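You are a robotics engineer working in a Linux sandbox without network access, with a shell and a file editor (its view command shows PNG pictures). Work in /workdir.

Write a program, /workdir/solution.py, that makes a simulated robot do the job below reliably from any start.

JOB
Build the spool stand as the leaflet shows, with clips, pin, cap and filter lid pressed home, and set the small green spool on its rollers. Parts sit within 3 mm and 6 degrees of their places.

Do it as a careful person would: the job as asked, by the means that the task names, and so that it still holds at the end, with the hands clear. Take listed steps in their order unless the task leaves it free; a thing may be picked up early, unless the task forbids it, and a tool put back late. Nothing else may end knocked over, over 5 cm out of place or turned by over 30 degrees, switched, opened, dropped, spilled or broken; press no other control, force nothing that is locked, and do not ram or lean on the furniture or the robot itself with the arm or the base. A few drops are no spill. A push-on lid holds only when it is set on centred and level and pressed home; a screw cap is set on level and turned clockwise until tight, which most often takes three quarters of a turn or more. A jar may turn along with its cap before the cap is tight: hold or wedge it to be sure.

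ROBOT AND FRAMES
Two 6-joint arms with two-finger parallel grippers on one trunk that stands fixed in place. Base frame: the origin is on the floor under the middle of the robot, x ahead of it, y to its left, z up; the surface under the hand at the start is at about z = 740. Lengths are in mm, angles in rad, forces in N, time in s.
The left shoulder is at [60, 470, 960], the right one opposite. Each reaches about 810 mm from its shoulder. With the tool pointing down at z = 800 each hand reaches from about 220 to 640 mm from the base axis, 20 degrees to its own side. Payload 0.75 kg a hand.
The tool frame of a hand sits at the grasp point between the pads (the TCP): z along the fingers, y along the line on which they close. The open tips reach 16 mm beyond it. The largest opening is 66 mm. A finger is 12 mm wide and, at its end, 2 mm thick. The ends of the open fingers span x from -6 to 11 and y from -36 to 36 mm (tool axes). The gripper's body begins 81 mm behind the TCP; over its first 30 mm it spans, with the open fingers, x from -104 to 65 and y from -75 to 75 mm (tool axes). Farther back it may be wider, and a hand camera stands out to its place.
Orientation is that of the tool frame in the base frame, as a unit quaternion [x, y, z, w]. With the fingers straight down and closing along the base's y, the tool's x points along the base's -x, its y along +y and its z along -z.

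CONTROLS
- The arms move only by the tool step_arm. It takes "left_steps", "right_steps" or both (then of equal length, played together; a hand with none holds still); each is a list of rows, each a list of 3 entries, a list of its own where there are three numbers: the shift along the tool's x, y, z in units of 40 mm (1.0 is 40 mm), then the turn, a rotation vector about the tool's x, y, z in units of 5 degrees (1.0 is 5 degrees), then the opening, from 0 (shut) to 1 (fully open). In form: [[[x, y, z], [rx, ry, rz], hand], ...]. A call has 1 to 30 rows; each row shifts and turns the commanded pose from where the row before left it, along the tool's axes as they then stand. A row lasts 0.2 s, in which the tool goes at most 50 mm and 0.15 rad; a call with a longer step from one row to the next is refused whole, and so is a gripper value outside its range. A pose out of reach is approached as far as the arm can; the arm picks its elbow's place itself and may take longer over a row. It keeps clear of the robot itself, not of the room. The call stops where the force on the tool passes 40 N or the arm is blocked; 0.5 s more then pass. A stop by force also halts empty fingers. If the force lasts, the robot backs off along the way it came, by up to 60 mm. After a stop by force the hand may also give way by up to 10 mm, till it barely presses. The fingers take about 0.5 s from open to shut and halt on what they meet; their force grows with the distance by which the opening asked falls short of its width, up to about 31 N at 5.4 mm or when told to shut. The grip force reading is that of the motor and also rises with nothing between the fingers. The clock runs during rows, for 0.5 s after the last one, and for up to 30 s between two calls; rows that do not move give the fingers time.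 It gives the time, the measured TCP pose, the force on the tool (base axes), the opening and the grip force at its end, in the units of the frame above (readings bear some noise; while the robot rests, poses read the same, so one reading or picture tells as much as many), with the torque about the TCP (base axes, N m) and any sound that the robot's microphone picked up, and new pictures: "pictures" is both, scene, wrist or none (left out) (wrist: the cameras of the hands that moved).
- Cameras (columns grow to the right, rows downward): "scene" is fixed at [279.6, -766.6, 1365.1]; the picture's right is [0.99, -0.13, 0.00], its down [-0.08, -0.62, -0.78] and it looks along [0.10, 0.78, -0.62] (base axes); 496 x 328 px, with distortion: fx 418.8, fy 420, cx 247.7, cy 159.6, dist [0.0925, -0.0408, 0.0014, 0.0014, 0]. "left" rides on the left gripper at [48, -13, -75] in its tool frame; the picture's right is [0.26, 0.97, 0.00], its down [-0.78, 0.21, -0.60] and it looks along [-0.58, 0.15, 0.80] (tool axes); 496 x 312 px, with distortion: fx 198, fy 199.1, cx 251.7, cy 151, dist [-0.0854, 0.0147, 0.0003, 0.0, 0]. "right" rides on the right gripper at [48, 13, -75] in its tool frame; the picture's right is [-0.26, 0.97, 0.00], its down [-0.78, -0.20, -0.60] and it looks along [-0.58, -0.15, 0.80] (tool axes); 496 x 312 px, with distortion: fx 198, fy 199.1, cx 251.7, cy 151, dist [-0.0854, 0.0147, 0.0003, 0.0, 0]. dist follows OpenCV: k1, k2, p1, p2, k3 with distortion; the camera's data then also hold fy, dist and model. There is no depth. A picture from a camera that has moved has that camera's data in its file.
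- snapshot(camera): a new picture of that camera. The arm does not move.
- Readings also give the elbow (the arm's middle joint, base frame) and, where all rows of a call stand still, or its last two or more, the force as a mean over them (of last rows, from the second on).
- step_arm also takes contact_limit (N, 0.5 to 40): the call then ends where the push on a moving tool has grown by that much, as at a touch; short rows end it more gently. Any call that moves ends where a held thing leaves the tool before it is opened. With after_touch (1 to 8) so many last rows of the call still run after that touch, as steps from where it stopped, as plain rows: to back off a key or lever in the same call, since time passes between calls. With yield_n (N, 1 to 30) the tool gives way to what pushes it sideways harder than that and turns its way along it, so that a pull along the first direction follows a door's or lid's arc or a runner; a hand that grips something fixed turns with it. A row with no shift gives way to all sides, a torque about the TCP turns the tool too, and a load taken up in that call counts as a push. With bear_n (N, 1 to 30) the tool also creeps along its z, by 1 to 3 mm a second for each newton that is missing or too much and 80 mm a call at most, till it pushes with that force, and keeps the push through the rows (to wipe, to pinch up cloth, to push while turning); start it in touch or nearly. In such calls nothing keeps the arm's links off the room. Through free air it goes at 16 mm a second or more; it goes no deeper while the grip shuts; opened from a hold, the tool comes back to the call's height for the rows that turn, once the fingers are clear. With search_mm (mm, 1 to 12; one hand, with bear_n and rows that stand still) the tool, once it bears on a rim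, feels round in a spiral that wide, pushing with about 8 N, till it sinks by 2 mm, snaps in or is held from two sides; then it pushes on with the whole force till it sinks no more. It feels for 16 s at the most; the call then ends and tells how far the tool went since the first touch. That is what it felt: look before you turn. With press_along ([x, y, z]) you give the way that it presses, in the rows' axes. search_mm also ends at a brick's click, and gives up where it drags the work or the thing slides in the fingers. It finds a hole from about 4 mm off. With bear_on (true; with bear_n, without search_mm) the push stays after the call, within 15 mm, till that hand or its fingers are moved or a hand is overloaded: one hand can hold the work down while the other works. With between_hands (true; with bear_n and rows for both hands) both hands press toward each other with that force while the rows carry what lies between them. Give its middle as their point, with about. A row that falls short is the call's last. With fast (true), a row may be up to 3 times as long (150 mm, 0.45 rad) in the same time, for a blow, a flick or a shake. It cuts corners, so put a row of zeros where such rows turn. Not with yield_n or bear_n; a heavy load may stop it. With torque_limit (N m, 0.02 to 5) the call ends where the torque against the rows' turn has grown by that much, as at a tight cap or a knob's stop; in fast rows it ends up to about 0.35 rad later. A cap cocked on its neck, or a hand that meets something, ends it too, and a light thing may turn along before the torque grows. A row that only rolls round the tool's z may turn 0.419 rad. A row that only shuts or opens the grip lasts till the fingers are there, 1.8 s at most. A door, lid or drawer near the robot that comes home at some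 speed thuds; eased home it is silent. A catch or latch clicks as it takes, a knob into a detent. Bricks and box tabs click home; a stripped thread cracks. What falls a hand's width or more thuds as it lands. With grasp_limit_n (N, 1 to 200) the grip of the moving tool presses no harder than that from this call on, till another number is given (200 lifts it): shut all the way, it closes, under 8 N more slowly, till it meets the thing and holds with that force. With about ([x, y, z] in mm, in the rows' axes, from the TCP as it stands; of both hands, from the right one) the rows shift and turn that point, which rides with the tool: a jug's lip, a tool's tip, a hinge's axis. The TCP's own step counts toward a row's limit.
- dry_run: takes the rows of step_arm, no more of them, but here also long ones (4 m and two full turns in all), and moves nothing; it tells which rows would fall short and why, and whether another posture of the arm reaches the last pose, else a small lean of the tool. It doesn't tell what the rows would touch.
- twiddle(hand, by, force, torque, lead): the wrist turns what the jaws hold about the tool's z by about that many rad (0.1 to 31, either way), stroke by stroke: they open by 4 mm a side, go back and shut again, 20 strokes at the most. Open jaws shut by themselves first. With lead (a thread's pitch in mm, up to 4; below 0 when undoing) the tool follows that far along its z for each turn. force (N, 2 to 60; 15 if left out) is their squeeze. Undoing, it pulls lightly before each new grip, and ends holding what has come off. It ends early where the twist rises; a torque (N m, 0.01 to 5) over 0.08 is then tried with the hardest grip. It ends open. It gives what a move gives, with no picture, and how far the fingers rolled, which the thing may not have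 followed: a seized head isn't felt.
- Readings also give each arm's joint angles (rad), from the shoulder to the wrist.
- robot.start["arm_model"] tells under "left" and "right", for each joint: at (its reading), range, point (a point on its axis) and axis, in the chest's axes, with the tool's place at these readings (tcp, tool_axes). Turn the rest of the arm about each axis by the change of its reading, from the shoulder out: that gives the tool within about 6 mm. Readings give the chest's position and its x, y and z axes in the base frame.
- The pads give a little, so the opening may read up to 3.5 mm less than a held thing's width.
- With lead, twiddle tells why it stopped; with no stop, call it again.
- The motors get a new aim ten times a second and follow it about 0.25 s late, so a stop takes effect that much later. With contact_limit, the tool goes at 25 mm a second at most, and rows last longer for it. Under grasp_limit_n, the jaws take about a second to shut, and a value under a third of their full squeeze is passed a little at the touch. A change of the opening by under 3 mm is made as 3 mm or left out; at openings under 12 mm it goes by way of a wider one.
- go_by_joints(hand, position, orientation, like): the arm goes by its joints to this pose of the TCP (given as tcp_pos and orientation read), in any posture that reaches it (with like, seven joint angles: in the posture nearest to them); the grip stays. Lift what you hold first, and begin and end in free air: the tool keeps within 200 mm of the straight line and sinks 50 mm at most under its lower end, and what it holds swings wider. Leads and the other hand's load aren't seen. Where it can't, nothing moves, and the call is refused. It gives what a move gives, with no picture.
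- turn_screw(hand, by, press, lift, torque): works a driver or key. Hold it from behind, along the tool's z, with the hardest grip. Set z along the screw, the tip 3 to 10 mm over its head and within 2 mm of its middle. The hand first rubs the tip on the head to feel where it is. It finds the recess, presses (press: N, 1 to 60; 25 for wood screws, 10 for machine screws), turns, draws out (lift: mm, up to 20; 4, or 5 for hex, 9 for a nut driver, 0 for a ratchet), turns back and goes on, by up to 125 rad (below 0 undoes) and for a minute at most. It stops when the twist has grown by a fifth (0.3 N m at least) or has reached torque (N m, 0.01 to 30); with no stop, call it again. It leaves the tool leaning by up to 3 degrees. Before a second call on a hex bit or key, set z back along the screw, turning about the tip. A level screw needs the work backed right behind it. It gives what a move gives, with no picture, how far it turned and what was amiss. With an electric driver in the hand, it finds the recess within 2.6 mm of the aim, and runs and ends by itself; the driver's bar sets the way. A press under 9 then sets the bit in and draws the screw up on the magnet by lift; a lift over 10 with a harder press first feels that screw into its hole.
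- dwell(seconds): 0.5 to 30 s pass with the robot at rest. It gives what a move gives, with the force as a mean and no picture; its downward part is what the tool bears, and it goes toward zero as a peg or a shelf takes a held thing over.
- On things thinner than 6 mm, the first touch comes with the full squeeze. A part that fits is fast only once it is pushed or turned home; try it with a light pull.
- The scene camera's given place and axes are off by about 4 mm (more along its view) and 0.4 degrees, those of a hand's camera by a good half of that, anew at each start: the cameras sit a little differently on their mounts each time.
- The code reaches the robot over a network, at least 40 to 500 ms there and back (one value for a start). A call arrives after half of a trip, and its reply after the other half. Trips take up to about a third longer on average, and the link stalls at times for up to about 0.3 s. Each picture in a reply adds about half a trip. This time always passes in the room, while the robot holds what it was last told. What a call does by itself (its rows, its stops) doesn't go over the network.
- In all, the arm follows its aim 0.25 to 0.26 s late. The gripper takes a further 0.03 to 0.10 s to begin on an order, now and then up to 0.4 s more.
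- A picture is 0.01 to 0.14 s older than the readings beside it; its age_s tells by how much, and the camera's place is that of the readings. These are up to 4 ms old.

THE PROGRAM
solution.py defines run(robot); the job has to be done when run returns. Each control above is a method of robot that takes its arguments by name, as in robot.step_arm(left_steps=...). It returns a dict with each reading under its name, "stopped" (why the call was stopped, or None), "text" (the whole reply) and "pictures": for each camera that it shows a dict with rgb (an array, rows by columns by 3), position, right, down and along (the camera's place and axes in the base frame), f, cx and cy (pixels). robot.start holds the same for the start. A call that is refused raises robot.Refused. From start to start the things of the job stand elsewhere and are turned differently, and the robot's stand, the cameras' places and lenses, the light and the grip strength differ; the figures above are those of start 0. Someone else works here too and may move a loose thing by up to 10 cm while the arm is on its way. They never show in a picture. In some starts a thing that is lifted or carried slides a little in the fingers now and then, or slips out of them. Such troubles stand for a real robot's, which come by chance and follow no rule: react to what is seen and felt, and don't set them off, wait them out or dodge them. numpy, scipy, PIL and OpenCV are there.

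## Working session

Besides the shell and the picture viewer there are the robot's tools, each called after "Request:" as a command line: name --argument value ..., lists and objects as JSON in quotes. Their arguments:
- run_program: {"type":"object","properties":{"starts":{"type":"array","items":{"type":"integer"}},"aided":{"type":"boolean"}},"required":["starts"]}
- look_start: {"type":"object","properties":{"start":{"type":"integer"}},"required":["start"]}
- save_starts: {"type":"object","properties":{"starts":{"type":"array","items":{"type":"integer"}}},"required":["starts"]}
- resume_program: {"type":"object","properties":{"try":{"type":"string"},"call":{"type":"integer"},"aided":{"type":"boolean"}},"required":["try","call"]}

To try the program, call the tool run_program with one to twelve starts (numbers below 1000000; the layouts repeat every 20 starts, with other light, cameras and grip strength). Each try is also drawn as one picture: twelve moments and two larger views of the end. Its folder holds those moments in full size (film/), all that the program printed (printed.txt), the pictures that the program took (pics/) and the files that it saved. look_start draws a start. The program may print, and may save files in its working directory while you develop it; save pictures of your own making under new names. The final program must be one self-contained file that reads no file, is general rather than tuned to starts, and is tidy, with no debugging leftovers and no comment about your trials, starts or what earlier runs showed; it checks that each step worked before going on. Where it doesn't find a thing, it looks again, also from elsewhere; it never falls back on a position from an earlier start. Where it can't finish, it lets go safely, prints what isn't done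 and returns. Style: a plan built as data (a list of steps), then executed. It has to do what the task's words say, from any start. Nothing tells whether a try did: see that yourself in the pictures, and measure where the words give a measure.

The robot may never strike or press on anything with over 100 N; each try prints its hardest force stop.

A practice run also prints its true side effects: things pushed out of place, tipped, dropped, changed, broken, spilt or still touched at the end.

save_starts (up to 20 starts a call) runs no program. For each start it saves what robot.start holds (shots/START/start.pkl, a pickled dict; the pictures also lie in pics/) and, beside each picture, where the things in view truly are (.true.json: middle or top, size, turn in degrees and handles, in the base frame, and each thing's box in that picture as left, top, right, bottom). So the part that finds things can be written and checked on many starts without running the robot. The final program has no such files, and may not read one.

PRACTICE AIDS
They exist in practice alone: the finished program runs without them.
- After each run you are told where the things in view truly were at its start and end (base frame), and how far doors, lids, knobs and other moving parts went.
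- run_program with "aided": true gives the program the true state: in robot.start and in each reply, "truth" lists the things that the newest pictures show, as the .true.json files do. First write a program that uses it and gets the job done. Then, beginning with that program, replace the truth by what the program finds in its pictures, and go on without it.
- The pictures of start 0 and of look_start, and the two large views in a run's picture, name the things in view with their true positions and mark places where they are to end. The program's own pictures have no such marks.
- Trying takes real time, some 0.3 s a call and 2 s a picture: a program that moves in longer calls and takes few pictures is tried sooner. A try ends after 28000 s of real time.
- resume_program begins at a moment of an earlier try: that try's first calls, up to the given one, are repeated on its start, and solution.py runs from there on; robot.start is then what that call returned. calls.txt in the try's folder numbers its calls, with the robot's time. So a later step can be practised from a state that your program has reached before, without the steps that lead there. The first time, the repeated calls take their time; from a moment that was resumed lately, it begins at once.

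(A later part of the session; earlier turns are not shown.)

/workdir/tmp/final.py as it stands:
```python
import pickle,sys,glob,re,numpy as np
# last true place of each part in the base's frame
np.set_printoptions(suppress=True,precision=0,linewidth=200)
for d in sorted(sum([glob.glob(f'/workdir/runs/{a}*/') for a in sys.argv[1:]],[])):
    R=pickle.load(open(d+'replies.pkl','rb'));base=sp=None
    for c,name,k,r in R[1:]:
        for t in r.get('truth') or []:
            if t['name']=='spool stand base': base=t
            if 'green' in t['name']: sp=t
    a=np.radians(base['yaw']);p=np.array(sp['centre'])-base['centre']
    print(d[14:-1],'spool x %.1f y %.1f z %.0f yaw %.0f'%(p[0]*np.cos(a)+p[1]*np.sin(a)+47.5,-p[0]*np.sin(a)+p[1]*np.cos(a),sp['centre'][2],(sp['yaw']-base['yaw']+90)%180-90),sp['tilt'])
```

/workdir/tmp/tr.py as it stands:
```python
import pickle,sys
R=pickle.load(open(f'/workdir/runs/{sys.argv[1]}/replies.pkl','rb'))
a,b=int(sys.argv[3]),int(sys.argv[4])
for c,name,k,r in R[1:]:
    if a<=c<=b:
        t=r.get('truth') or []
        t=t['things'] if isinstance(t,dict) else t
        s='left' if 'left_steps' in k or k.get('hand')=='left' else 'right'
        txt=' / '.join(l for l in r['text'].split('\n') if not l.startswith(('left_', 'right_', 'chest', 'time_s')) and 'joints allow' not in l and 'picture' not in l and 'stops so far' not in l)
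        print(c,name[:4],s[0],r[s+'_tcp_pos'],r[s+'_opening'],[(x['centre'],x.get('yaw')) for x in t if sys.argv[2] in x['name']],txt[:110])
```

Request:
run_program --starts '[72,73,74,75,76,77,78,79,87,88,90,85]' --aided true

```text
start 72: the program ran to its end; ended at 563 s after 269 calls; force stops 0; side effects: none; picture: runs/036_start72/film.png
truly, at the start (base frame, mm): spool stand base middle [341.0, -16.0, 750.0], turned -98.0 degrees; side cheek middle [348.0, 395.0, 770.0], turned -103.0 degrees; spool roller middle [347.0, 304.0, 758.0], turned -103.0 degrees; side cheek middle [406.0, 382.0, 770.0], turned -103.0 degrees; spool roller middle [335.0, 251.0, 758.0], turned -103.0 degrees; filter pot middle [424.0, -245.0, 761.0], turned -105.0 degrees; filter wad middle [406.0, -312.0, 759.0], turned -105.0 degrees; guide pulley middle [478.0, -332.0, 751.0], turned -105.0 degrees; small green spool middle [477.0, 311.0, 814.0], turned -103.0 degrees; axle clip middle [353.0, -220.0, 756.0], turned -105.0 degrees; axle clip middle [339.0, -273.0, 756.0], turned -105.0 degrees; axle clip middle [324.0, -327.0, 756.0], turned -105.0 degrees; axle clip middle [310.0, -380.0, 756.0], turned -105.0 degrees; filter lid middle [387.0, -385.0, 752.0], turned -105.0 degrees; pulley pin middle [497.0, -264.0, 764.0], turned -105.0 degrees; pin cap middle [459.0, -404.0, 751.0], turned -105.0 degrees
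truly, at the end (base frame, mm): spool stand base middle [358.0, -37.0, 750.0], turned -56.0 degrees; side cheek middle [303.0, -17.0, 772.0], turned -56.0 degrees; side cheek middle [359.0, 21.0, 772.0], turned 124.0 degrees; spool roller middle [352.0, -30.0, 780.0], turned 124.0 degrees; filter pot middle [387.0, -80.0, 763.0], turned -102.0 degrees; guide pulley middle [414.0, -120.0, 767.0], turned -37.0 degrees; small green spool middle [333.0, 3.0, 851.0], turned -56.0 degrees; axle clip middle [282.0, 15.0, 798.0], turned -57.0 degrees; axle clip middle [325.0, -48.0, 798.0], turned -56.0 degrees; filter lid middle [387.0, -80.0, 782.0], turned -83.0 degrees; pin cap middle [414.0, -120.0, 783.0], turned -61.0 degrees; spool stand fittings tray middle [409.0, -323.0, 748.0], turned -105.0 degrees; spool stand parts tray middle [420.0, 324.0, 746.0], turned -103.0 degrees

start 73: the program ran to its end; ended at 635 s after 282 calls; force stops 0; side effects: none; picture: runs/036_start73/film.png
truly, at the start (base frame, mm): spool stand base middle [405.0, -4.0, 750.0], turned -166.0 degrees; side cheek middle [320.0, 395.0, 770.0], turned -94.0 degrees; spool roller middle [333.0, 305.0, 758.0], turned -94.0 degrees; side cheek middle [380.0, 390.0, 770.0], turned -94.0 degrees; spool roller middle [329.0, 250.0, 758.0], turned -94.0 degrees; filter pot middle [420.0, -167.0, 761.0], turned -94.0 degrees; filter wad middle [415.0, -236.0, 759.0], turned -94.0 degrees; guide pulley middle [490.0, -242.0, 751.0], turned -94.0 degrees; small green spool middle [461.0, 331.0, 814.0], turned -94.0 degrees; axle clip middle [346.0, -156.0, 756.0], turned -94.0 degrees; axle clip middle [342.0, -211.0, 756.0], turned -94.0 degrees; axle clip middle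 [338.0, -266.0, 756.0], turned -94.0 degrees; axle clip middle [333.0, -321.0, 756.0], turned -94.0 degrees; filter lid middle [409.0, -311.0, 752.0], turned -94.0 degrees; pulley pin middle [495.0, -172.0, 764.0], turned -94.0 degrees; pin cap middle [484.0, -317.0, 751.0], turned -94.0 degrees
truly, at the end (base frame, mm): spool stand base middle [381.0, -22.0, 750.0], turned -25.0 degrees; side cheek middle [323.0, -32.0, 772.0], turned -25.0 degrees; spool roller middle [303.0, 16.0, 780.0], turned -25.0 degrees; spool roller middle [373.0, -17.0, 780.0], turned 155.0 degrees; filter pot middle [428.0, -43.0, 763.0], turned -70.0 degrees; guide pulley middle [472.0, -64.0, 767.0], turned -98.0 degrees; small green spool middle [338.0, -1.0, 851.0], turned -25.0 degrees; axle clip middle [358.0, -48.0, 798.0], turned 155.0 degrees; axle clip middle [289.0, -16.0, 798.0], turned 153.0 degrees; filter lid middle [428.0, -43.0, 782.0], turned -59.0 degrees; pin cap middle [473.0, -64.0, 783.0], turned -79.0 degrees; spool stand parts tray middle [400.0, 334.0, 746.0], turned -94.0 degrees; spool stand fittings tray middle [416.0, -249.0, 748.0], turned -94.0 degrees

start 74: the program ran to its end; ended at 666 s after 273 calls; force stops 0; side effects: none; picture: runs/036_start74/film.png
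truly, at the start (base frame, mm): spool stand base middle [344.0, 90.0, 750.0], turned 96.0 degrees; side cheek middle [329.0, 452.0, 770.0], turned -89.0 degrees; spool roller middle [351.0, 364.0, 758.0], turned -89.0 degrees; side cheek middle [389.0, 454.0, 770.0], turned -89.0 degrees; spool roller middle [352.0, 309.0, 758.0], turned -89.0 degrees; filter pot middle [400.0, -157.0, 761.0], turned -87.0 degrees; filter wad middle [404.0, -227.0, 759.0], turned -87.0 degrees; guide pulley middle [479.0, -222.0, 751.0], turned -87.0 degrees; small green spool middle [475.0, 402.0, 814.0], turned -89.0 degrees; axle clip middle [325.0, -156.0, 756.0], turned -87.0 degrees; axle clip middle [328.0, -211.0, 756.0], turned -87.0 degrees; axle clip middle [332.0, -266.0, 756.0], turned -87.0 degrees; axle clip middle [335.0, -321.0, 756.0], turned -87.0 degrees; filter lid middle [409.0, -302.0, 752.0], turned -87.0 degrees; pulley pin middle [475.0, -152.0, 764.0], turned -87.0 degrees; pin cap middle [484.0, -297.0, 751.0], turned -87.0 degrees
truly, at the end (base frame, mm): spool stand base middle [366.0, -41.0, 750.0], turned -10.0 degrees; side cheek middle [314.0, -66.0, 772.0], turned 170.0 degrees; side cheek middle [325.0, 1.0, 772.0], turned 170.0 degrees; spool roller middle [357.0, -40.0, 780.0], turned 170.0 degrees; filter pot middle [417.0, -50.0, 763.0], turned -80.0 degrees; guide pulley middle [465.0, -58.0, 767.0], turned -97.0 degrees; small green spool middle [320.0, -31.0, 851.0], turned -10.0 degrees; axle clip middle [363.0, -5.0, 798.0], turned 168.0 degrees; axle clip middle [288.0, 7.0, 798.0], turned 170.0 degrees; axle clip middle [351.0, -73.0, 798.0], turned 169.0 degrees; axle clip middle [276.0, -60.0, 798.0], turned 169.0 degrees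; filter lid middle [417.0, -50.0, 782.0], turned -58.0 degrees; pin cap middle [465.0, -58.0, 784.0], turned -65.0 degrees; spool stand parts tray middle [416.0, 401.0, 746.0], turned -89.0 degrees; spool stand fittings tray middle [407.0, -240.0, 748.0], turned -87.0 degrees; spool stand leaflet middle [704.0, 216.0, 873.0], turned -76.0 degrees

start 75: the program ran to its end; ended at 677 s after 288 calls; force stops 0; side effects: none; picture: runs/036_start75/film.png
truly, at the start (base frame, mm): spool stand base middle [466.0, 52.0, 750.0], turned -74.0 degrees; side cheek middle [360.0, 396.0, 770.0], turned -95.0 degrees; spool roller middle [373.0, 305.0, 758.0], turned -95.0 degrees; side cheek middle [420.0, 391.0, 770.0], turned -95.0 degrees; spool roller middle [368.0, 251.0, 758.0], turned -95.0 degrees; filter pot middle [479.0, -203.0, 761.0], turned -106.0 degrees; filter wad middle [459.0, -270.0, 759.0], turned -106.0 degrees; guide pulley middle [531.0, -291.0, 751.0], turned -106.0 degrees; small green spool middle [500.0, 330.0, 814.0], turned -95.0 degrees; axle clip middle [408.0, -177.0, 756.0], turned -106.0 degrees; axle clip middle [393.0, -230.0, 756.0], turned -106.0 degrees; axle clip middle [378.0, -283.0, 756.0], turned -106.0 degrees; axle clip middle [362.0, -336.0, 756.0], turned -106.0 degrees; filter lid middle [439.0, -342.0, 752.0], turned -106.0 degrees; pulley pin middle [551.0, -223.0, 764.0], turned -106.0 degrees; pin cap middle [511.0, -363.0, 751.0], turned -106.0 degrees
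truly, at the end (base frame, mm): spool stand base middle [412.0, -20.0, 750.0], turned -37.0 degrees; side cheek middle [353.0, -19.0, 772.0], turned -37.0 degrees; spool roller middle [343.0, 31.0, 780.0], turned -37.0 degrees; side cheek middle [395.0, 35.0, 772.0], turned 143.0 degrees; spool roller middle [405.0, -14.0, 780.0], turned 143.0 degrees; filter pot middle [453.0, -51.0, 763.0], turned -107.0 degrees; guide pulley middle [491.0, -81.0, 767.0], turned 119.0 degrees; small green spool middle [374.0, 8.0, 851.0], turned -37.0 degrees; axle clip middle [323.0, 5.0, 798.0], turned -38.0 degrees; axle clip middle [384.0, -42.0, 798.0], turned 142.0 degrees; axle clip middle [365.0, 59.0, 798.0], turned -38.0 degrees; filter lid middle [453.0, -51.0, 782.0], turned -88.0 degrees; pin cap middle [492.0, -81.0, 783.0], turned -82.0 degrees; spool stand parts tray middle [440.0, 334.0, 746.0], turned -95.0 degrees; spool stand fittings tray middle [456.0, -281.0, 748.0], turned -106.0 degrees

start 76: the program ran to its end; ended at 1347 s after 578 calls; force stops 0; side effects: none; picture: runs/036_start76/film.png
truly, at the start (base frame, mm): spool stand base middle [484.0, 33.0, 750.0], turned 47.0 degrees; side cheek middle [364.0, 355.0, 770.0], turned -74.0 degrees; spool roller middle [409.0, 275.0, 758.0], turned -74.0 degrees; side cheek middle [422.0, 372.0, 770.0], turned -74.0 degrees; spool roller middle [424.0, 223.0, 758.0], turned -74.0 degrees; filter pot middle [455.0, -168.0, 761.0], turned -88.0 degrees; filter wad middle [458.0, -238.0, 759.0], turned -88.0 degrees; guide pulley middle [533.0, -235.0, 751.0], turned -88.0 degrees; small green spool middle [518.0, 345.0, 814.0], turned -74.0 degrees; axle clip middle [380.0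, -167.0, 756.0], turned -88.0 degrees; axle clip middle [382.0, -222.0, 756.0], turned -88.0 degrees; axle clip middle [384.0, -277.0, 756.0], turned -88.0 degrees; axle clip middle [387.0, -331.0, 756.0], turned -88.0 degrees; filter lid middle [461.0, -313.0, 752.0], turned -88.0 degrees; pulley pin middle [530.0, -165.0, 764.0], turned -88.0 degrees; pin cap middle [536.0, -310.0, 751.0], turned -88.0 degrees
truly, at the end (base frame, mm): spool stand base middle [435.0, -15.0, 750.0], turned -18.0 degrees; side cheek middle [380.0, -32.0, 772.0], turned -18.0 degrees; spool roller middle [354.0, 12.0, 780.0], turned -18.0 degrees; side cheek middle [400.0, 32.0, 772.0], turned 162.0 degrees; spool roller middle [427.0, -11.0, 780.0], turned 162.0 degrees; filter pot middle [483.0, -31.0, 763.0], turned -96.0 degrees; guide pulley middle [531.0, -46.0, 767.0], turned -88.0 degrees; small green spool middle [370.0, -90.0, 800.0], turned -3.0 degrees; axle clip middle [364.0, 44.0, 798.0], turned -18.0 degrees; axle clip middle [436.0, 20.0, 798.0], turned -18.0 degrees; filter lid middle [483.0, -31.0, 782.0], turned -61.0 degrees; pin cap middle [531.0, -46.0, 783.0], turned -69.0 degrees; spool stand parts tray middle [461.0, 327.0, 746.0], turned -73.0 degrees; spool stand fittings tray middle [463.0, -257.0, 748.0], turned -86.0 degrees

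start 77: the program ran to its end; ended at 555 s after 276 calls; force stops 0; side effects: none; picture: runs/036_start77/film.png
truly, at the start (base frame, mm): spool stand base middle [396.0, 18.0, 750.0], turned -140.0 degrees; side cheek middle [321.0, 359.0, 770.0], turned -80.0 degrees; spool roller middle [356.0, 274.0, 758.0], turned -80.0 degrees; side cheek middle [381.0, 369.0, 770.0], turned -80.0 degrees; spool roller middle [366.0, 220.0, 758.0], turned -80.0 degrees; filter pot middle [425.0, -254.0, 761.0], turned -102.0 degrees; filter wad middle [409.0, -322.0, 759.0], turned -102.0 degrees; guide pulley middle [483.0, -338.0, 751.0], turned -102.0 degrees; small green spool middle [473.0, 331.0, 814.0], turned -80.0 degrees; axle clip middle [352.0, -233.0, 756.0], turned -102.0 degrees; axle clip middle [341.0, -286.0, 756.0], turned -102.0 degrees; axle clip middle [329.0, -340.0, 756.0], turned -102.0 degrees; axle clip middle [317.0, -394.0, 756.0], turned -102.0 degrees; filter lid middle [393.0, -395.0, 752.0], turned -102.0 degrees; pulley pin middle [498.0, -270.0, 764.0], turned -102.0 degrees; pin cap middle [466.0, -412.0, 751.0], turned -102.0 degrees
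truly, at the end (base frame, mm): spool stand base middle [316.0, -46.0, 750.0], turned -102.0 degrees; side cheek middle [359.0, -6.0, 772.0], turned -102.0 degrees; spool roller middle [334.0, 38.0, 780.0], turned 78.0 degrees; side cheek middle [292.0, 8.0, 772.0], turned 78.0 degrees; spool roller middle [318.0, -37.0, 780.0], turned -102.0 degrees; filter pot middle [306.0, -96.0, 763.0], turned -66.0 degrees; guide pulley middle [296.0, -144.0, 767.0], turned -64.0 degrees; small green spool middle [326.0, 1.0, 851.0], turned -102.0 degrees; axle clip middle [367.0, 31.0, 798.0], turned -103.0 degrees; axle clip middle [300.0, 45.0, 798.0], turned -103.0 degrees; axle clip middle [284.0, -29.0, 798.0], turned -102.0 degrees; filter lid middle [306.0, -96.0, 782.0], turned -55.0 degrees; pin cap middle [296.0, -144.0, 783.0], turned -70.0 degrees; spool stand parts tray middle [414.0, 320.0, 746.0], turned -80.0 degrees; spool stand fittings tray middle [409.0, -334.0, 748.0], turned -102.0 degrees

start 78: the program ran to its end; ended at 576 s after 297 calls; force stops 0; side effects: none; picture: runs/036_start78/film.png
truly, at the start (base frame, mm): spool stand base middle [429.0, -9.0, 750.0], turned -52.0 degrees; side cheek middle [363.0, 340.0, 770.0], turned -85.0 degrees; spool roller middle [391.0, 253.0, 758.0], turned -85.0 degrees; side cheek middle [423.0, 345.0, 770.0], turned -85.0 degrees; spool roller middle [396.0, 198.0, 758.0], turned -85.0 degrees; filter pot middle [475.0, -221.0, 761.0], turned -88.0 degrees; filter wad middle [477.0, -291.0, 759.0], turned -88.0 degrees; guide pulley middle [552.0, -288.0, 751.0], turned -88.0 degrees; small green spool middle [512.0, 299.0, 814.0], turned -85.0 degrees; axle clip middle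 [399.0, -218.0, 756.0], turned -88.0 degrees; axle clip middle [401.0, -273.0, 756.0], turned -88.0 degrees; axle clip middle [403.0, -328.0, 756.0], turned -88.0 degrees; axle clip middle [405.0, -383.0, 756.0], turned -88.0 degrees; filter lid middle [480.0, -366.0, 752.0], turned -88.0 degrees; pulley pin middle [550.0, -218.0, 764.0], turned -88.0 degrees; pin cap middle [555.0, -363.0, 751.0], turned -88.0 degrees
truly, at the end (base frame, mm): spool stand base middle [417.0, -21.0, 750.0], turned -32.0 degrees; side cheek middle [358.0, -24.0, 772.0], turned -32.0 degrees; side cheek middle [394.0, 33.0, 772.0], turned 148.0 degrees; spool roller middle [409.0, -15.0, 780.0], turned 148.0 degrees; filter pot middle [461.0, -48.0, 763.0], turned -80.0 degrees; guide pulley middle [502.0, -74.0, 767.0], turned 63.0 degrees; small green spool middle [377.0, 6.0, 851.0], turned -32.0 degrees; axle clip middle [391.0, -44.0, 798.0], turned 148.0 degrees; axle clip middle [326.0, -4.0, 798.0], turned -32.0 degrees; filter lid middle [461.0, -48.0, 782.0], turned -45.0 degrees; pin cap middle [502.0, -74.0, 783.0], turned -99.0 degrees; spool stand fittings tray middle [477.0, -303.0, 748.0], turned -87.0 degrees; spool stand parts tray middle [452.0, 292.0, 746.0], turned -85.0 degrees

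start 79: the program ran to its end; ended at 588 s after 295 calls; force stops 0; side effects: none; picture: runs/036_start79/film.png
truly, at the start (base frame, mm): spool stand base middle [333.0, 90.0, 750.0], turned 81.0 degrees; side cheek middle [310.0, 447.0, 770.0], turned -90.0 degrees; spool roller middle [329.0, 358.0, 758.0], turned -90.0 degrees; side cheek middle [370.0, 447.0, 770.0], turned -90.0 degrees; spool roller middle [329.0, 303.0, 758.0], turned -90.0 degrees; filter pot middle [432.0, -132.0, 761.0], turned -92.0 degrees; filter wad middle [429.0, -202.0, 759.0], turned -92.0 degrees; guide pulley middle [504.0, -206.0, 751.0], turned -92.0 degrees; small green spool middle [455.0, 392.0, 814.0], turned -90.0 degrees; axle clip middle [357.0, -124.0, 756.0], turned -92.0 degrees; axle clip middle [355.0, -179.0, 756.0], turned -92.0 degrees; axle clip middle [352.0, -234.0, 756.0], turned -92.0 degrees; axle clip middle [350.0, -289.0, 756.0], turned -92.0 degrees; filter lid middle [426.0, -277.0, 752.0], turned -92.0 degrees; pulley pin middle [507.0, -136.0, 764.0], turned -92.0 degrees; pin cap middle [501.0, -281.0, 751.0], turned -92.0 degrees
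truly, at the end (base frame, mm): spool stand base middle [368.0, -26.0, 750.0], turned -4.0 degrees; side cheek middle [318.0, -57.0, 772.0], turned 176.0 degrees; side cheek middle [324.0, 11.0, 772.0], turned 176.0 degrees; spool roller middle [359.0, -26.0, 780.0], turned 175.0 degrees; filter pot middle [420.0, -29.0, 763.0], turned -81.0 degrees; guide pulley middle [469.0, -33.0, 767.0], turned -80.0 degrees; small green spool middle [321.0, -23.0, 851.0], turned -5.0 degrees; axle clip middle [361.0, 8.0, 798.0], turned 176.0 degrees; axle clip middle [286.0, 14.0, 798.0], turned 176.0 degrees; axle clip middle [356.0, -59.0, 798.0], turned 174.0 degrees; axle clip middle [280.0, -54.0, 798.0], turned 175.0 degrees; filter lid middle [420.0, -29.0, 782.0], turned -64.0 degrees; pin cap middle [469.0, -33.0, 783.0], turned -57.0 degrees; spool stand parts tray middle [395.0, 391.0, 746.0], turned -90.0 degrees; spool stand fittings tray middle [431.0, -213.0, 748.0], turned -92.0 degrees; spool stand leaflet middle [666.0, 232.0, 873.0], turned -90.0 degrees

start 87: the program ran to its end; ended at 671 s after 291 calls; force stops 0; side effects: none; picture: runs/036_start87/film.png
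truly, at the start (base frame, mm): spool stand base middle [428.0, -7.0, 750.0], turned 112.0 degrees; side cheek middle [311.0, 330.0, 770.0], turned -78.0 degrees; spool roller middle [349.0, 247.0, 758.0], turned -78.0 degrees; side cheek middle [369.0, 342.0, 770.0], turned -78.0 degrees; spool roller middle [361.0, 193.0, 758.0], turned -78.0 degrees; filter pot middle [410.0, -217.0, 761.0], turned -83.0 degrees; filter wad middle [419.0, -287.0, 759.0], turned -83.0 degrees; guide pulley middle [494.0, -277.0, 751.0], turned -83.0 degrees; small green spool middle [464.0, 308.0, 814.0], turned -78.0 degrees; axle clip middle [335.0, -222.0, 756.0], turned -83.0 degrees; axle clip middle [342.0, -277.0, 756.0], turned -83.0 degrees; axle clip middle [350.0, -331.0, 756.0], turned -83.0 degrees; axle clip middle [357.0, -386.0, 756.0], turned -83.0 degrees; filter lid middle [429.0, -361.0, 752.0], turned -83.0 degrees; pulley pin middle [485.0, -208.0, 764.0], turned -83.0 degrees; pin cap middle [504.0, -351.0, 751.0], turned -83.0 degrees
truly, at the end (base frame, mm): spool stand base middle [382.0, -21.0, 750.0], turned -14.0 degrees; side cheek middle [327.0, -43.0, 772.0], turned -14.0 degrees; side cheek middle [344.0, 24.0, 772.0], turned 166.0 degrees; spool roller middle [373.0, -20.0, 780.0], turned 166.0 degrees; filter pot middle [431.0, -33.0, 763.0], turned -85.0 degrees; guide pulley middle [479.0, -44.0, 767.0], turned 81.0 degrees; small green spool middle [336.0, -9.0, 851.0], turned -14.0 degrees; axle clip middle [381.0, 15.0, 798.0], turned -13.0 degrees; axle clip middle [307.0, 33.0, 798.0], turned 166.0 degrees; axle clip middle [364.0, -52.0, 798.0], turned 164.0 degrees; axle clip middle [290.0, -34.0, 798.0], turned 165.0 degrees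; filter lid middle [431.0, -33.0, 782.0], turned -54.0 degrees; pin cap middle [480.0, -44.0, 783.0], turned -57.0 degrees; spool stand fittings tray middle [428.0, -296.0, 748.0], turned -82.0 degrees; spool stand parts tray middle [405.0, 294.0, 746.0], turned -78.0 degrees

start 88: the program ran to its end; ended at 783 s after 367 calls; force stops 0; side effects: none; picture: runs/036_start88/film.png
truly, at the start (base frame, mm): spool stand base middle [447.0, 13.0, 750.0], turned 153.0 degrees; side cheek middle [361.0, 335.0, 770.0], turned -80.0 degrees; spool roller middle [396.0, 251.0, 758.0], turned -80.0 degrees; side cheek middle [420.0, 346.0, 770.0], turned -80.0 degrees; spool roller middle [406.0, 197.0, 758.0], turned -80.0 degrees; filter pot middle [433.0, -193.0, 761.0], turned -82.0 degrees; filter wad middle [442.0, -263.0, 759.0], turned -82.0 degrees; guide pulley middle [517.0, -253.0, 751.0], turned -82.0 degrees; small green spool middle [513.0, 309.0, 814.0], turned -80.0 degrees; axle clip middle [358.0, -198.0, 756.0], turned -82.0 degrees; axle clip middle [365.0, -253.0, 756.0], turned -82.0 degrees; axle clip middle [373.0, -307.0, 756.0], turned -82.0 degrees; axle clip middle [380.0, -362.0, 756.0], turned -82.0 degrees; filter lid middle [452.0, -337.0, 752.0], turned -82.0 degrees; pulley pin middle [507.0, -183.0, 764.0], turned -82.0 degrees; pin cap middle [527.0, -327.0, 751.0], turned -82.0 degrees
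truly, at the end (base frame, mm): spool stand base middle [385.0, -23.0, 750.0], turned -39.0 degrees; side cheek middle [327.0, -19.0, 772.0], turned -39.0 degrees; spool roller middle [319.0, 31.0, 780.0], turned -39.0 degrees; side cheek middle [370.0, 34.0, 772.0], turned 141.0 degrees; spool roller middle [378.0, -17.0, 780.0], turned 141.0 degrees; filter pot middle [434.0, -194.0, 761.0], turned -82.0 degrees; filter wad middle [443.0, -264.0, 759.0], turned -82.0 degrees; guide pulley middle [517.0, -254.0, 751.0], turned -83.0 degrees; small green spool middle [513.0, 309.0, 814.0], turned -80.0 degrees; axle clip middle [399.0, 9.0, 798.0], turned 140.0 degrees; axle clip middle [374.0, -241.0, 755.0], turned 104.0 degrees; axle clip middle [374.0, -308.0, 756.0], turned -82.0 degrees; axle clip middle [340.0, 58.0, 798.0], turned -40.0 degrees; filter lid middle [453.0, -338.0, 752.0], turned -83.0 degrees; pulley pin middle [509.0, -185.0, 764.0], turned -81.0 degrees; pin cap middle [527.0, -328.0, 751.0], turned -83.0 degrees

start 90: the program ran to its end; ended at 534 s after 266 calls; force stops 0; side effects: none; picture: runs/036_start90/film.png
truly, at the start (base frame, mm): spool stand base middle [416.0, 19.0, 750.0], turned 26.0 degrees; side cheek middle [348.0, 370.0, 770.0], turned -95.0 degrees; spool roller middle [359.0, 280.0, 758.0], turned -95.0 degrees; side cheek middle [407.0, 364.0, 770.0], turned -95.0 degrees; spool roller middle [354.0, 225.0, 758.0], turned -95.0 degrees; filter pot middle [394.0, -228.0, 761.0], turned -77.0 degrees; filter wad middle [410.0, -296.0, 759.0], turned -77.0 degrees; guide pulley middle [483.0, -279.0, 751.0], turned -77.0 degrees; small green spool middle [487.0, 303.0, 814.0],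 turned -95.0 degrees; axle clip middle [320.0, -240.0, 756.0], turned -77.0 degrees; axle clip middle [333.0, -294.0, 756.0], turned -77.0 degrees; axle clip middle [345.0, -347.0, 756.0], turned -77.0 degrees; axle clip middle [358.0, -401.0, 756.0], turned -77.0 degrees; filter lid middle [428.0, -369.0, 752.0], turned -77.0 degrees; pulley pin middle [467.0, -211.0, 764.0], turned -77.0 degrees; pin cap middle [501.0, -352.0, 751.0], turned -77.0 degrees
truly, at the end (base frame, mm): spool stand base middle [367.0, -31.0, 750.0], turned -24.0 degrees; side cheek middle [310.0, -42.0, 772.0], turned -24.0 degrees; side cheek middle [338.0, 20.0, 772.0], turned 156.0 degrees; spool roller middle [359.0, -28.0, 780.0], turned 156.0 degrees; filter pot middle [415.0, -52.0, 763.0], turned -50.0 degrees; guide pulley middle [459.0, -72.0, 767.0], turned -81.0 degrees; small green spool middle [324.0, -12.0, 851.0], turned -24.0 degrees; axle clip middle [373.0, 4.0, 798.0], turned 154.0 degrees; axle clip middle [303.0, 36.0, 798.0], turned 155.0 degrees; axle clip middle [345.0, -58.0, 798.0], turned 154.0 degrees; axle clip middle [276.0, -27.0, 798.0], turned -25.0 degrees; filter lid middle [415.0, -52.0, 782.0], turned -35.0 degrees; pin cap middle [460.0, -72.0, 783.0], turned -60.0 degrees; spool stand fittings tray middle [417.0, -306.0, 748.0], turned -76.0 degrees; spool stand parts tray middle [428.0, 309.0, 746.0], turned -96.0 degrees

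start 85: the program ran to its end; ended at 605 s after 297 calls; force stops 0; side effects: none; picture: runs/036_start85/film.png
truly, at the start (base frame, mm): spool stand base middle [409.0, 137.0, 750.0], turned -95.0 degrees; side cheek middle [311.0, 520.0, 770.0], turned -86.0 degrees; spool roller middle [337.0, 433.0, 758.0], turned -86.0 degrees; side cheek middle [371.0, 524.0, 770.0], turned -86.0 degrees; spool roller middle [341.0, 378.0, 758.0], turned -86.0 degrees; filter pot middle [420.0, -88.0, 761.0], turned -87.0 degrees; filter wad middle [424.0, -158.0, 759.0], turned -87.0 degrees; guide pulley middle [499.0, -154.0, 751.0], turned -87.0 degrees; small green spool middle [459.0, 476.0, 814.0], turned -86.0 degrees; axle clip middle [345.0, -87.0, 756.0], turned -87.0 degrees; axle clip middle [348.0, -142.0, 756.0], turned -87.0 degrees; axle clip middle [351.0, -197.0, 756.0], turned -87.0 degrees; axle clip middle [353.0, -252.0, 756.0], turned -87.0 degrees; filter lid middle [428.0, -233.0, 752.0], turned -87.0 degrees; pulley pin middle [495.0, -84.0, 764.0], turned -87.0 degrees; pin cap middle [502.0, -229.0, 751.0], turned -87.0 degrees
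truly, at the end (base frame, mm): spool stand base middle [352.0, 2.0, 750.0], turned -3.0 degrees; side cheek middle [303.0, -29.0, 772.0], turned 178.0 degrees; spool roller middle [266.0, 6.0, 780.0], turned -3.0 degrees; side cheek middle [306.0, 38.0, 772.0], turned 178.0 degrees; filter pot middle [404.0, 0.0, 763.0], turned -66.0 degrees; guide pulley middle [452.0, -2.0, 767.0], turned -86.0 degrees; small green spool middle [305.0, 5.0, 851.0], turned -3.0 degrees; axle clip middle [268.0, 40.0, 798.0], turned 177.0 degrees; axle clip middle [341.0, -31.0, 798.0], turned 177.0 degrees; axle clip middle [265.0, -28.0, 798.0], turned 176.0 degrees; filter lid middle [404.0, 0.0, 782.0], turned -55.0 degrees; pin cap middle [452.0, -3.0, 783.0], turned -55.0 degrees; spool stand parts tray middle [400.0, 472.0, 746.0], turned -86.0 degrees; spool stand fittings tray middle [426.0, -180.0, 748.0], turned -88.0 degrees
```

```bash
cd /workdir && python3 tmp/sum.py 036 | grep -vE '^\s*$|things|base unseen|is built' | cut -c1-700; python3 tmp/final.py 036
```

```text
## 036_start72
   34:cheek(l2,0/0).ttt 49:cheek(l5,5/5).?0tt.ttt 69:roller(l5,0/5).tttt 83:roller(l6,0/0).tttt 99:clip(r29,0/0).tpp 115:clip(r21,0/0).ttpp 129:clip(r21,0/0).ttppp 144:clip(r21,0/0) 
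  .ttpp 161:filter(r18,0/0).tt 173:wad(r64,0/0).ttt 186:lid(r11,0/0).tp 199:pin(r41,0/0).tsppTpp 222:pulley(r46,0/0).ttt 235:cap(r18,0/0).ttpp 249:spool(l2,0/0) 
  ?0.t 
## 036_start73
   50:cheek(l3,0/0).ttt 65:cheek(l8,10/10).ttt 82:roller(l4,0/5).tt.tttt 100:roller(l5,0/0).tttt 114:clip(r27,0/0).tpp 128:clip(r25,0/0).tppp 143:clip(r22,0/0).ttpp 157:clip(r22,0/0).tt.ttpp 176:filter(r19,0/0).tt 189:wad(r65,0/0)..tt 202:lid(r11,0/0).tspp 219:pin(r46,0/0).ttpp 235:pulley(r51,0/0).ttt 248:cap(r24,0/0).ttpp 262:spool(l3,0/0) 
  ?0.t 
## 036_start74
   33:cheek(l10,10/10).ttt.t.ttt 56:cheek(l8,10/10).ttt 72:roller(l6,0/10).tttt 88:roller(l5,0/0).tttt 102:clip(r21,0/0).tpp 116:clip(r21,0/0).ttpp 130:clip(r21,0/0).ttpp 144:clip(r22,0/0).ttppp 159:filter(r18,0/0).tt 174:wad(r64,0/0).tt 186:lid(r10,0/0).tsp 199:pin(r46,0/0).tsppTppp 225:pulley(r51,0/0).ttt 238:cap(r23,5/5)..tpp 254:spool(l7,5/5) 
  ?0.?0 
## 036_start75
   34:cheek(l5,5/5).ttt 51:cheek(l7,0/0).?0ttt 66:roller(l7,0/10).tttt 80:roller(l6,0/0).tttt 94:clip(r53,10/10*).ttpp 112:clip(r53,10/10*).ttpp 126:clip(r21,0/0).ttpp 141:clip(r22,0/0).ttppp 157:filter(r23,0/0).tt 169:wad(r67,5/5).ttt 182:lid(r13,5/5).ts 194:pin(r51,5/5).ttpp 210:pulley(r54,0/0).ts 223:cap(r25,5/5).ttp 238:spool(l5,5/5) 
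  .t 
   !spool on the rollers, attempt 1: the part sits off its middle
   263:spool(l3,5/5).t.<4,4,8>.<4,5,5>tt 
## 036_start76
   35:cheek(l9,10/10).ttttt 52:cheek(l8,0/0).tt.ttt 71:roller(l9,0/10).ttttt 89:roller(l5,0/0).tttt 104:clip(r54,10/10*).ttpp 122:clip(r34,5/5).ttt.tt.tpppp.<1,1,7>ttpp 152:clip(r21,0/0).tpp 168:clip(r22,0/0).t.ttt.ttpp 190:filter(r31,10/10).tt 203:wad(r71,10/10).tt.ttt 220:lid(r18,10/10).tsp 233:pin(r64,15/15).ts.<-6,-0,-12> 
   !pin in its hole, attempt 1: the place cannot be reached with the part held like this
   253:pin(r64,15/15).tsppTppp 281:pulley(r71,15/15).ts.ts.ts 305:cap(r37,15/15).tpp 321:spool(l8,5/5) 
  ?0.?0t.<-3,-7,0>?0.<-1,-9,-3>?0t?0.<2,-10,4>?0.<2,-10,4>?0t?0.<5,-13,13>?0.<2,-12,4>?0t?0.<4,-13,4>?0t?0!<4,-13,4>?0t?0!<4,-13,4>?0t?0!<4,-13,4>tt.<6,-20,9>?0t?0.<7,-25,6>t?0.<6,-25,3>?0t?0.<9,-26,15>?0.<9,-26,12>?0t?0.<9,-26,13>?0t?0.<10,-28,21>?0t 
   !spool on the rollers, attempt 1: the part does not go home
   434:spool(l6,5/5) 
  ?0.?0t?0.?0t?0.<1,-4,6>?0.<1,-5,7>?0t?0.<2,-5,9>?0t?0.<4,-10,10>?0t?0!<4,-10,10>?0t?0!<4,-10,10>?0t?0!<4,-10,10>?0t?0.<6,-18,11>?0t?0.<6,-20,11>?0t 
   !spool on the rollers, attempt 2: the part stands proud of its place
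   519:spool(r10,0/0) 
   !523 spot False
  H 
   !524 forget spool [385.4   6.9 862.2]
   !spool on the rollers, attempt 3: the part is not as it was
   !spool on the rollers, attempt 4: the part is nowhere to be seen
   !Giving up: the part is nowhere to be seen. Not done: spool on the rollers.
## 036_start77
   34:cheek(l3,0/0).tttt 51:cheek(l8,10/10).ttt 65:roller(l4,0/0).tttt 80:roller(l5,0/0).tttt 94:clip(r27,5/5).ttpp 109:clip(r21,0/0).ttpp 124:clip(r20,0/0).ttpp 138:clip(r20,0/0).ttpp 152:filter(r18,0/0).tt 167:wad(r64,0/0).ttt 180:lid(r10,0/0).tp 192:pin(r41,0/0).tspp 206:pulley(r45,0/0).ttt 221:cap(r18,0/0) 
   !cap on the pin, attempt 1: the part is not as it was
   222:cap(r18,0/0) 
   !cap on the pin, attempt 2: the part is not as it was
   223:cap(r18,0/0).tpp 236:spool(l3,0/0) 
  ?0.?0t 
   !spool on the rollers, attempt 1: the part sits off its middle
   253:spool(r1,0/0) 
  ?0.?0t 
## 036_start78
   32:cheek(l5,5/5).tt.ttt 52:cheek(l7,0/0).tttt 69:roller(l7,0/10).tttt 83:roller(l5,0/0).tttt 99:clip(r50,10/10*).ttpp 115:clip(r51,5/5*).tttppp 131:clip(r22,0/0).tt.ttppp 153:clip(r22,0/0).ttpp 169:filter(r24,5/5).tt 184:wad(r66,5/5)..tt 198:lid(r13,5/5).tspp 214:pin(r51,0/0).ttpp 230:pulley(r58,0/0)AS 
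   !238 forget pulley [ 550.5 -289.5  744.3]
   !pulley on the pin, attempt 1: the part is not in the fingers
   239:pulley(r55,0/0).ttt 252:cap(r29,5/5).tppTp 274:spool(l5,5/5) 
  ?0.t 
## 036_start79
   35:cheek(l11,10/10).ttt.tttt 56:cheek(l8,10/10).ttt 74:roller(l6,0/10).t.tttt 92:roller(l5,0/0).tt.tttt 111:clip(r22,0/0).ttpp 127:clip(r21,0/0).ttpp 143:clip(r21,0/0).ttt.tt.tpp 166:clip(r21,0/0).ttpp 182:filter(r21,0/0).tt 194:wad(r66,0/0).tt 209:lid(r13,0/0).tpp 222:pin(r53,5/5).tsppTpp 249:pulley(r58,5/5).ts 261:cap(r29,5/5).tpp 276:spool(l8,5/5) 
  . 
## 036_start85
   32:cheek(l4,0/0).ttt.tttt 53:cheek(l8,0/0) 
  ?0.tt?0.ttt 73:roller(l1,0/0).tttt 87:roller(l7,5/5).tttt 103:clip(r26,0/0).ttpp 121:clip(r21,0/0).ttpp 137:clip(r21,0/0).ttpp 153:clip(r21,0/0).ttpp 167:filter(r24,5/5).tt 181:wad(r67,5/5).ttt 194:lid(r14,5/5).tspp 208:pin(r57,10/10).ts.tsppTppp 242:pulley(r62,10/10).ts.ttt 262:cap(r32,10/10).tpp 277:spool(l4,0/0) 
  ?0.?0t 
## 036_start87
   32:cheek(l7,5/5).ttt 47:cheek(l8,0/0).t.ttt 65:roller(l6,0/5).tttt 79:roller(l4,0/0).tttt 93:clip(r26,0/0).tpppp.tt.tt.ttppp 124:clip(r22,0/0).ttpp 138:clip(r22,0/0).ttpppp.ttppp 161:clip(r23,0/0).<-1,5,-1>tt.<-1,5,-1>ttpppp 181:filter(r20,0/0).tt 193:wad(r66,0/0).ttt 208:lid(r12,0/0).tpp 221:pin(r50,5/5).tsp 235:pulley(r55,0/0).ts 249:cap(r27,5/5).t.tpp 268:spool(l5,0/0) 
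  ?0.?0t 
## 036_start88
   56:cheek(l2,0/0).tttt 72:cheek(l7,5/5).ttt 87:roller(l6,0/5).ttt.<1,1,-11>.<1,1,-11>tttt 108:roller(l5,0/0).tttt 122:clip(r47,5/5*).tppp 138:clip(r29,0/0).ttpp 152:clip(r22,0/0).<-3,5,-2>tttt?01.<-3,5,-2>ttt?01.<-3,5,-1>?01tttpppp.<-3,5,-2>ttt?01.<-3,5,-2>?01ttt.<-3,5,-2>ttt.<-3,5,-2>tttpppp.<-3,5,-2>?01ttpppp.<-3,5,-2>ttpp 
   !clip over an axle, attempt 1: the part does not go home
   224:clip(r22,0/0) 
   !clip over an axle, attempt 2: the part is not as it was
   225:clip(r22,0/0).?10ttt?10.<-7,0,-17>.<-8,1,-17>ttpppp.<-4,1,-9>.<-4,2,-9>ttpppp.<-5,2,-9>tpppp.<-5,2,-9>ttpppp 
   !clip over an axle, attempt 3: the part does not go home
   275:clip(r22,0/0).ttpppp.<2,-3,8>.<-4,-3,-12>.<-4,-4,-13>tpppp.<-6,-5,-24>.<-6,-6,-23>tpppp.<-6,-6,-22>tpppp 
   !clip over an axle, attempt 4: the part does not go home
   322:clip(r22,0/0) 
   !clip over an axle, attempt 5: the part is not as it was
   323:clip(r23,0/0).<1,1,7>tpppp.<1,2,7>ttpppp.<4,1,19>.<4,1,18>ttpppp.<4,1,18>tpppp 
   !clip over an axle, attempt 6: the part does not go home
   !Giving up: the part does not go home. Not done: clip over an axle, clip over an axle, filter pot in its hole, wad in the pot, lid on the pot, pin in i
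## 036_start90
   33:cheek(l5,0/0).ttt 47:cheek(l8,10/10).ttt 62:roller(l4,0/5).tttt 76:roller(l5,0/0).tttt 91:clip(r23,0/0).ttpp 106:clip(r22,0/0).tpp 119:clip(r22,0/0).ttppp 137:clip(r23,0/0).ttpp 152:filter(r18,0/0).tt 164:wad(r64,0/0) 
   !wad in the pot, attempt 1: the part is not as it was
   165:wad(r65,0/0).ttt 179:lid(r10,0/0).ts 191:pin(r41,0/0).tsppTpp 217:pulley(r46,0/0).ts 232:cap(r19,0/0).tpp 247:spool(l3,0/0) 
  ?0.?0t 
036_start72 spool x 0.4 y 1.6 z 851 yaw 0 1
036_start73 spool x -0.3 y 0.9 z 851 yaw 0 1
036_start74 spool x 0.5 y 1.9 z 851 yaw 0 1
036_start75 spool x 0.3 y -0.5 z 851 yaw 0 8
036_start76 spool x 8.9 y -91.4 z 800 yaw 15 124
036_start77 spool x -0.6 y 0.0 z 851 yaw 0 0
036_start78 spool x -0.7 y 1.7 z 851 yaw 0 3
036_start79 spool x 0.4 y -0.3 z 851 yaw -1 0
036_start85 spool x 0.4 y 0.5 z 851 yaw 0 0
036_start87 spool x -0.0 y 0.5 z 851 yaw 0 3
036_start88 spool x -62.0 y 338.6 z 814 yaw -41 1
036_start90 spool x 0.5 y -0.1 z 851 yaw 0 1
```

```bash
cd /workdir && grep -vE '^\s*$' runs/036_start88/printed.txt | sed -n '/^152 ==/,/^190/p' | cut -c1-140; python3 tmp/tr.py 036_start88 clip 152 166 | cut -c1-220
```

```text
152 == clip over an axle right price 22 lean 0/0
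153 found clip [ 373.6 -255.8  744. ] 0.98 0.94
153 hover True 1.00 [0.5 -0.3 0.0 | 0.0 -0.1 -0.5]
154 around True 0.88 [0.8 2.4 0.3 | 0.3 -0.1 0.6]
159 shut 12.8 33.2 True 0.72 [0.2 1.6 -3.5 | -0.4 0.7 1.0]
161 seat 1.00 0.83 [-1.1 -1.3 42.2 | 0.0 0.1 -0.2]
161 load 0.98 [-3.0 -0.2 4.9 | -1.5 -1.8 -0.5]
162 seat 1.00 0.79 [-0.3 1.5 17.4 | 0.0 0.2 0.0]
163 try 8.5 [0.5 0.3 8.6 | -0.2 -0.0 0.1] [0.9 0.6 4.2] 
164 try 8.5 [-0.5 0.9 7.5 | 0.0 -0.1 0.0] [2.3 3.8 3.5] 
165 try 5.5 [-0.1 2.8 6.7 | 0.5 -0.2 0.0] [-0.1  2.6  7.4] 
166 try 5.5 [-0.8 1.8 6.2 | 0.3 -0.1 0.1] [-2.6 -1.2  8.2] 
167 seat 0.00 0.81 [-1.7 -0.2 42.0 | -0.1 0.3 0.1]
167 load 0.91 [-2.9 -0.3 5.0 | -1.6 -1.5 -0.4]
168 seat 1.00 0.55 [0.2 1.0 21.1 | -0.1 -0.1 -0.0]
169 try 8.5 [0.8 1.7 7.9 | 0.2 -0.2 -0.1] [-0.2  2.5  5. ] 
170 try 5.5 [0.9 3.3 7.3 | 0.6 -0.3 0.1] [-1.3  0.2  7.8] 
171 try 5.5 [-0.1 2.4 6.7 | 0.5 -0.2 -0.1] [0.8 4.7 7.8] 
172 seat 0.00 0.88 [-0.8 -1.8 41.4 | -0.4 -0.1 -0.1]
172 load 0.90 [-3.0 -0.3 5.1 | -1.6 -1.4 -0.5]
173 seat 0.00 0.77 [0.2 0.1 20.7 | 0.2 -0.0 -0.1]
174 try 8.5 [0.3 -0.4 8.3 | 0.2 -0.0 0.0] [-0.8 -3.1  5.1] 
175 try 5.5 [0.2 4.1 5.7 | 1.0 -0.3 0.1] [-0.5 -0.7  4.4] 
176 try 5.5 [-2.7 0.7 -1.4 | -0.0 0.3 0.1] [0.4 3.7 3.2] 
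177 press 8 [-2.4 0.8 -2.1 | -0.0 0.3 0.1] [-0.7  3.7  3.3] 
178 press 14 [-2.5 0.7 -2.6 | -0.0 0.3 0.1] [-0.1  2.3  5.1] 
179 press 20 [-2.6 0.8 -2.9 | 0.1 0.2 0.1] [1.2 5.8 8.7] 
180 press 26 [-2.6 0.7 -3.2 | 0.1 0.2 0.1] [-2.5 -2.4 14.5] 
181 seat 1.00 0.89 [-0.1 0.3 42.1 | -0.3 0.2 -0.2]
181 load 0.93 [-3.0 -0.3 5.2 | -1.6 -1.5 -0.4]
182 seat 1.00 0.62 [-2.1 3.6 19.6 | 0.4 -0.1 0.2]
183 try 8.5 [1.3 1.2 8.0 | 0.3 0.0 -0.2] [-0.3  2.7  4. ] 
184 try 5.5 [0.9 1.4 6.6 | 0.3 0.0 -0.1] [ 0.6 -2.2  6.7] 
185 try 5.5 [1.0 1.4 6.6 | 0.3 -0.2 -0.1] [ 2.9  4.  10.3] 
186 seat 0.00 0.85 [-0.7 -1.4 42.0 | -0.4 0.0 0.0]
186 load 0.93 [-3.1 -0.3 5.2 | -1.7 -1.6 -0.4]
187 seat 0.00 0.87 [1.8 -0.9 20.1 | 0.1 -0.0 -0.1]
188 try 8.5 [-0.5 -0.1 6.8 | 0.4 -0.1 -0.1] [2.2 2.1 3.2] 
189 try 5.5 [-0.0 0.6 6.2 | 0.4 -0.2 -0.1] [-5.8 -9.5  6.3] 
190 try 5.5 [0.2 0.8 6.2 | 0.3 -0.0 -0.2] [-5.5 -9.   8.6] 
152 step r [403.2, 0.6, 854.4] 26.0 [([399.0, 9.0, 798.0], 140.0), ([364.0, -255.0, 756.0], -82.0), ([371.0, -309.0, 756.0], -82.0), ([340.0, 58.0, 798.0], -40.0)] 
153 step r [365.8, -246.3, 824.9] 36.1 [([399.0, 9.0, 798.0], 140.0), ([364.0, -255.0, 756.0], -82.0), ([371.0, -309.0, 756.0], -82.0), ([340.0, 58.0, 798.0], -40.0)] 
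154 step r [363.9, -256.5, 771.7] 36.1 [([399.0, 9.0, 798.0], 140.0), ([364.0, -255.0, 756.0], -82.0), ([371.0, -309.0, 756.0], -82.0), ([340.0, 58.0, 798.0], -40.0)] 
155 step r [362.4, -257.0, 769.3] 36.1 [([399.0, 9.0, 798.0], 140.0), ([364.0, -255.0, 756.0], -82.0), ([371.0, -309.0, 756.0], -82.0), ([340.0, 58.0, 798.0], -40.0)] 
156 step r [363.2, -254.4, 773.1] 36.1 [([399.0, 9.0, 798.0], 140.0), ([364.0, -255.0, 756.0], -82.0), ([371.0, -309.0, 756.0], -82.0), ([340.0, 58.0, 798.0], -40.0)] 
157 step r [363.4, -254.8, 770.9] 36.1 [([399.0, 9.0, 798.0], 140.0), ([364.0, -255.0, 756.0], -82.0), ([371.0, -309.0, 756.0], -82.0), ([340.0, 58.0, 798.0], -40.0)] 
158 step r [365.7, -255.8, 772.5] 36.1 [([399.0, 9.0, 798.0], 140.0), ([364.0, -255.0, 756.0], -82.0), ([371.0, -309.0, 756.0], -82.0), ([340.0, 58.0, 798.0], -40.0)] 
159 step r [367.7, -254.4, 775.6] 12.8 [([399.0, 9.0, 798.0], 140.0), ([367.0, -254.0, 757.0], -82.0), ([374.0, -308.0, 756.0], -83.0), ([340.0, 58.0, 798.0], -40.0)] 
160 step r [368.9, -253.8, 805.5] 12.8 [([399.0, 9.0, 798.0], 140.0), ([369.0, -253.0, 787.0], -82.0), ([374.0, -307.0, 756.0], -83.0), ([340.0, 58.0, 798.0], -40.0)] 
161 step r [297.3, -0.4, 860.1] 12.8 [([399.0, 9.0, 798.0], 140.0), ([297.0, 3.0, 842.0], -41.0), ([374.0, -307.0, 756.0], -83.0), ([340.0, 58.0, 798.0], -40.0)] 
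162 step r [298.4, 1.4, 836.8] 12.8 [([399.0, 9.0, 798.0], 140.0), ([299.0, 5.0, 818.0], -40.0), ([374.0, -307.0, 756.0], -83.0), ([340.0, 58.0, 798.0], -40.0)] 
163 step r [298.9, 0.2, 828.0] 12.8 [([399.0, 9.0, 798.0], 140.0), ([299.0, 3.0, 810.0], -40.0), ([374.0, -307.0, 756.0], -83.0), ([340.0, 58.0, 798.0], -40.0)] 
164 step r [297.8, 0.7, 826.8] 12.8 [([399.0, 9.0, 798.0], 140.0), ([298.0, 4.0, 808.0], -40.0), ([374.0, -307.0, 756.0], -83.0), ([340.0, 58.0, 798.0], -40.0)] 
165 step r [298.1, 2.3, 826.0] 12.8 [([399.0, 9.0, 798.0], 140.0), ([299.0, 5.0, 808.0], -40.0), ([374.0, -307.0, 756.0], -83.0), ([340.0, 58.0, 798.0], -40.0)] 
166 step r [297.4, 1.4, 825.5] 12.8 [([398.0, 9.0, 798.0], 140.0), ([298.0, 5.0, 807.0], -40.0), ([374.0, -307.0, 756.0], -83.0), ([340.0, 57.0, 798.0], -40.0)] 
```

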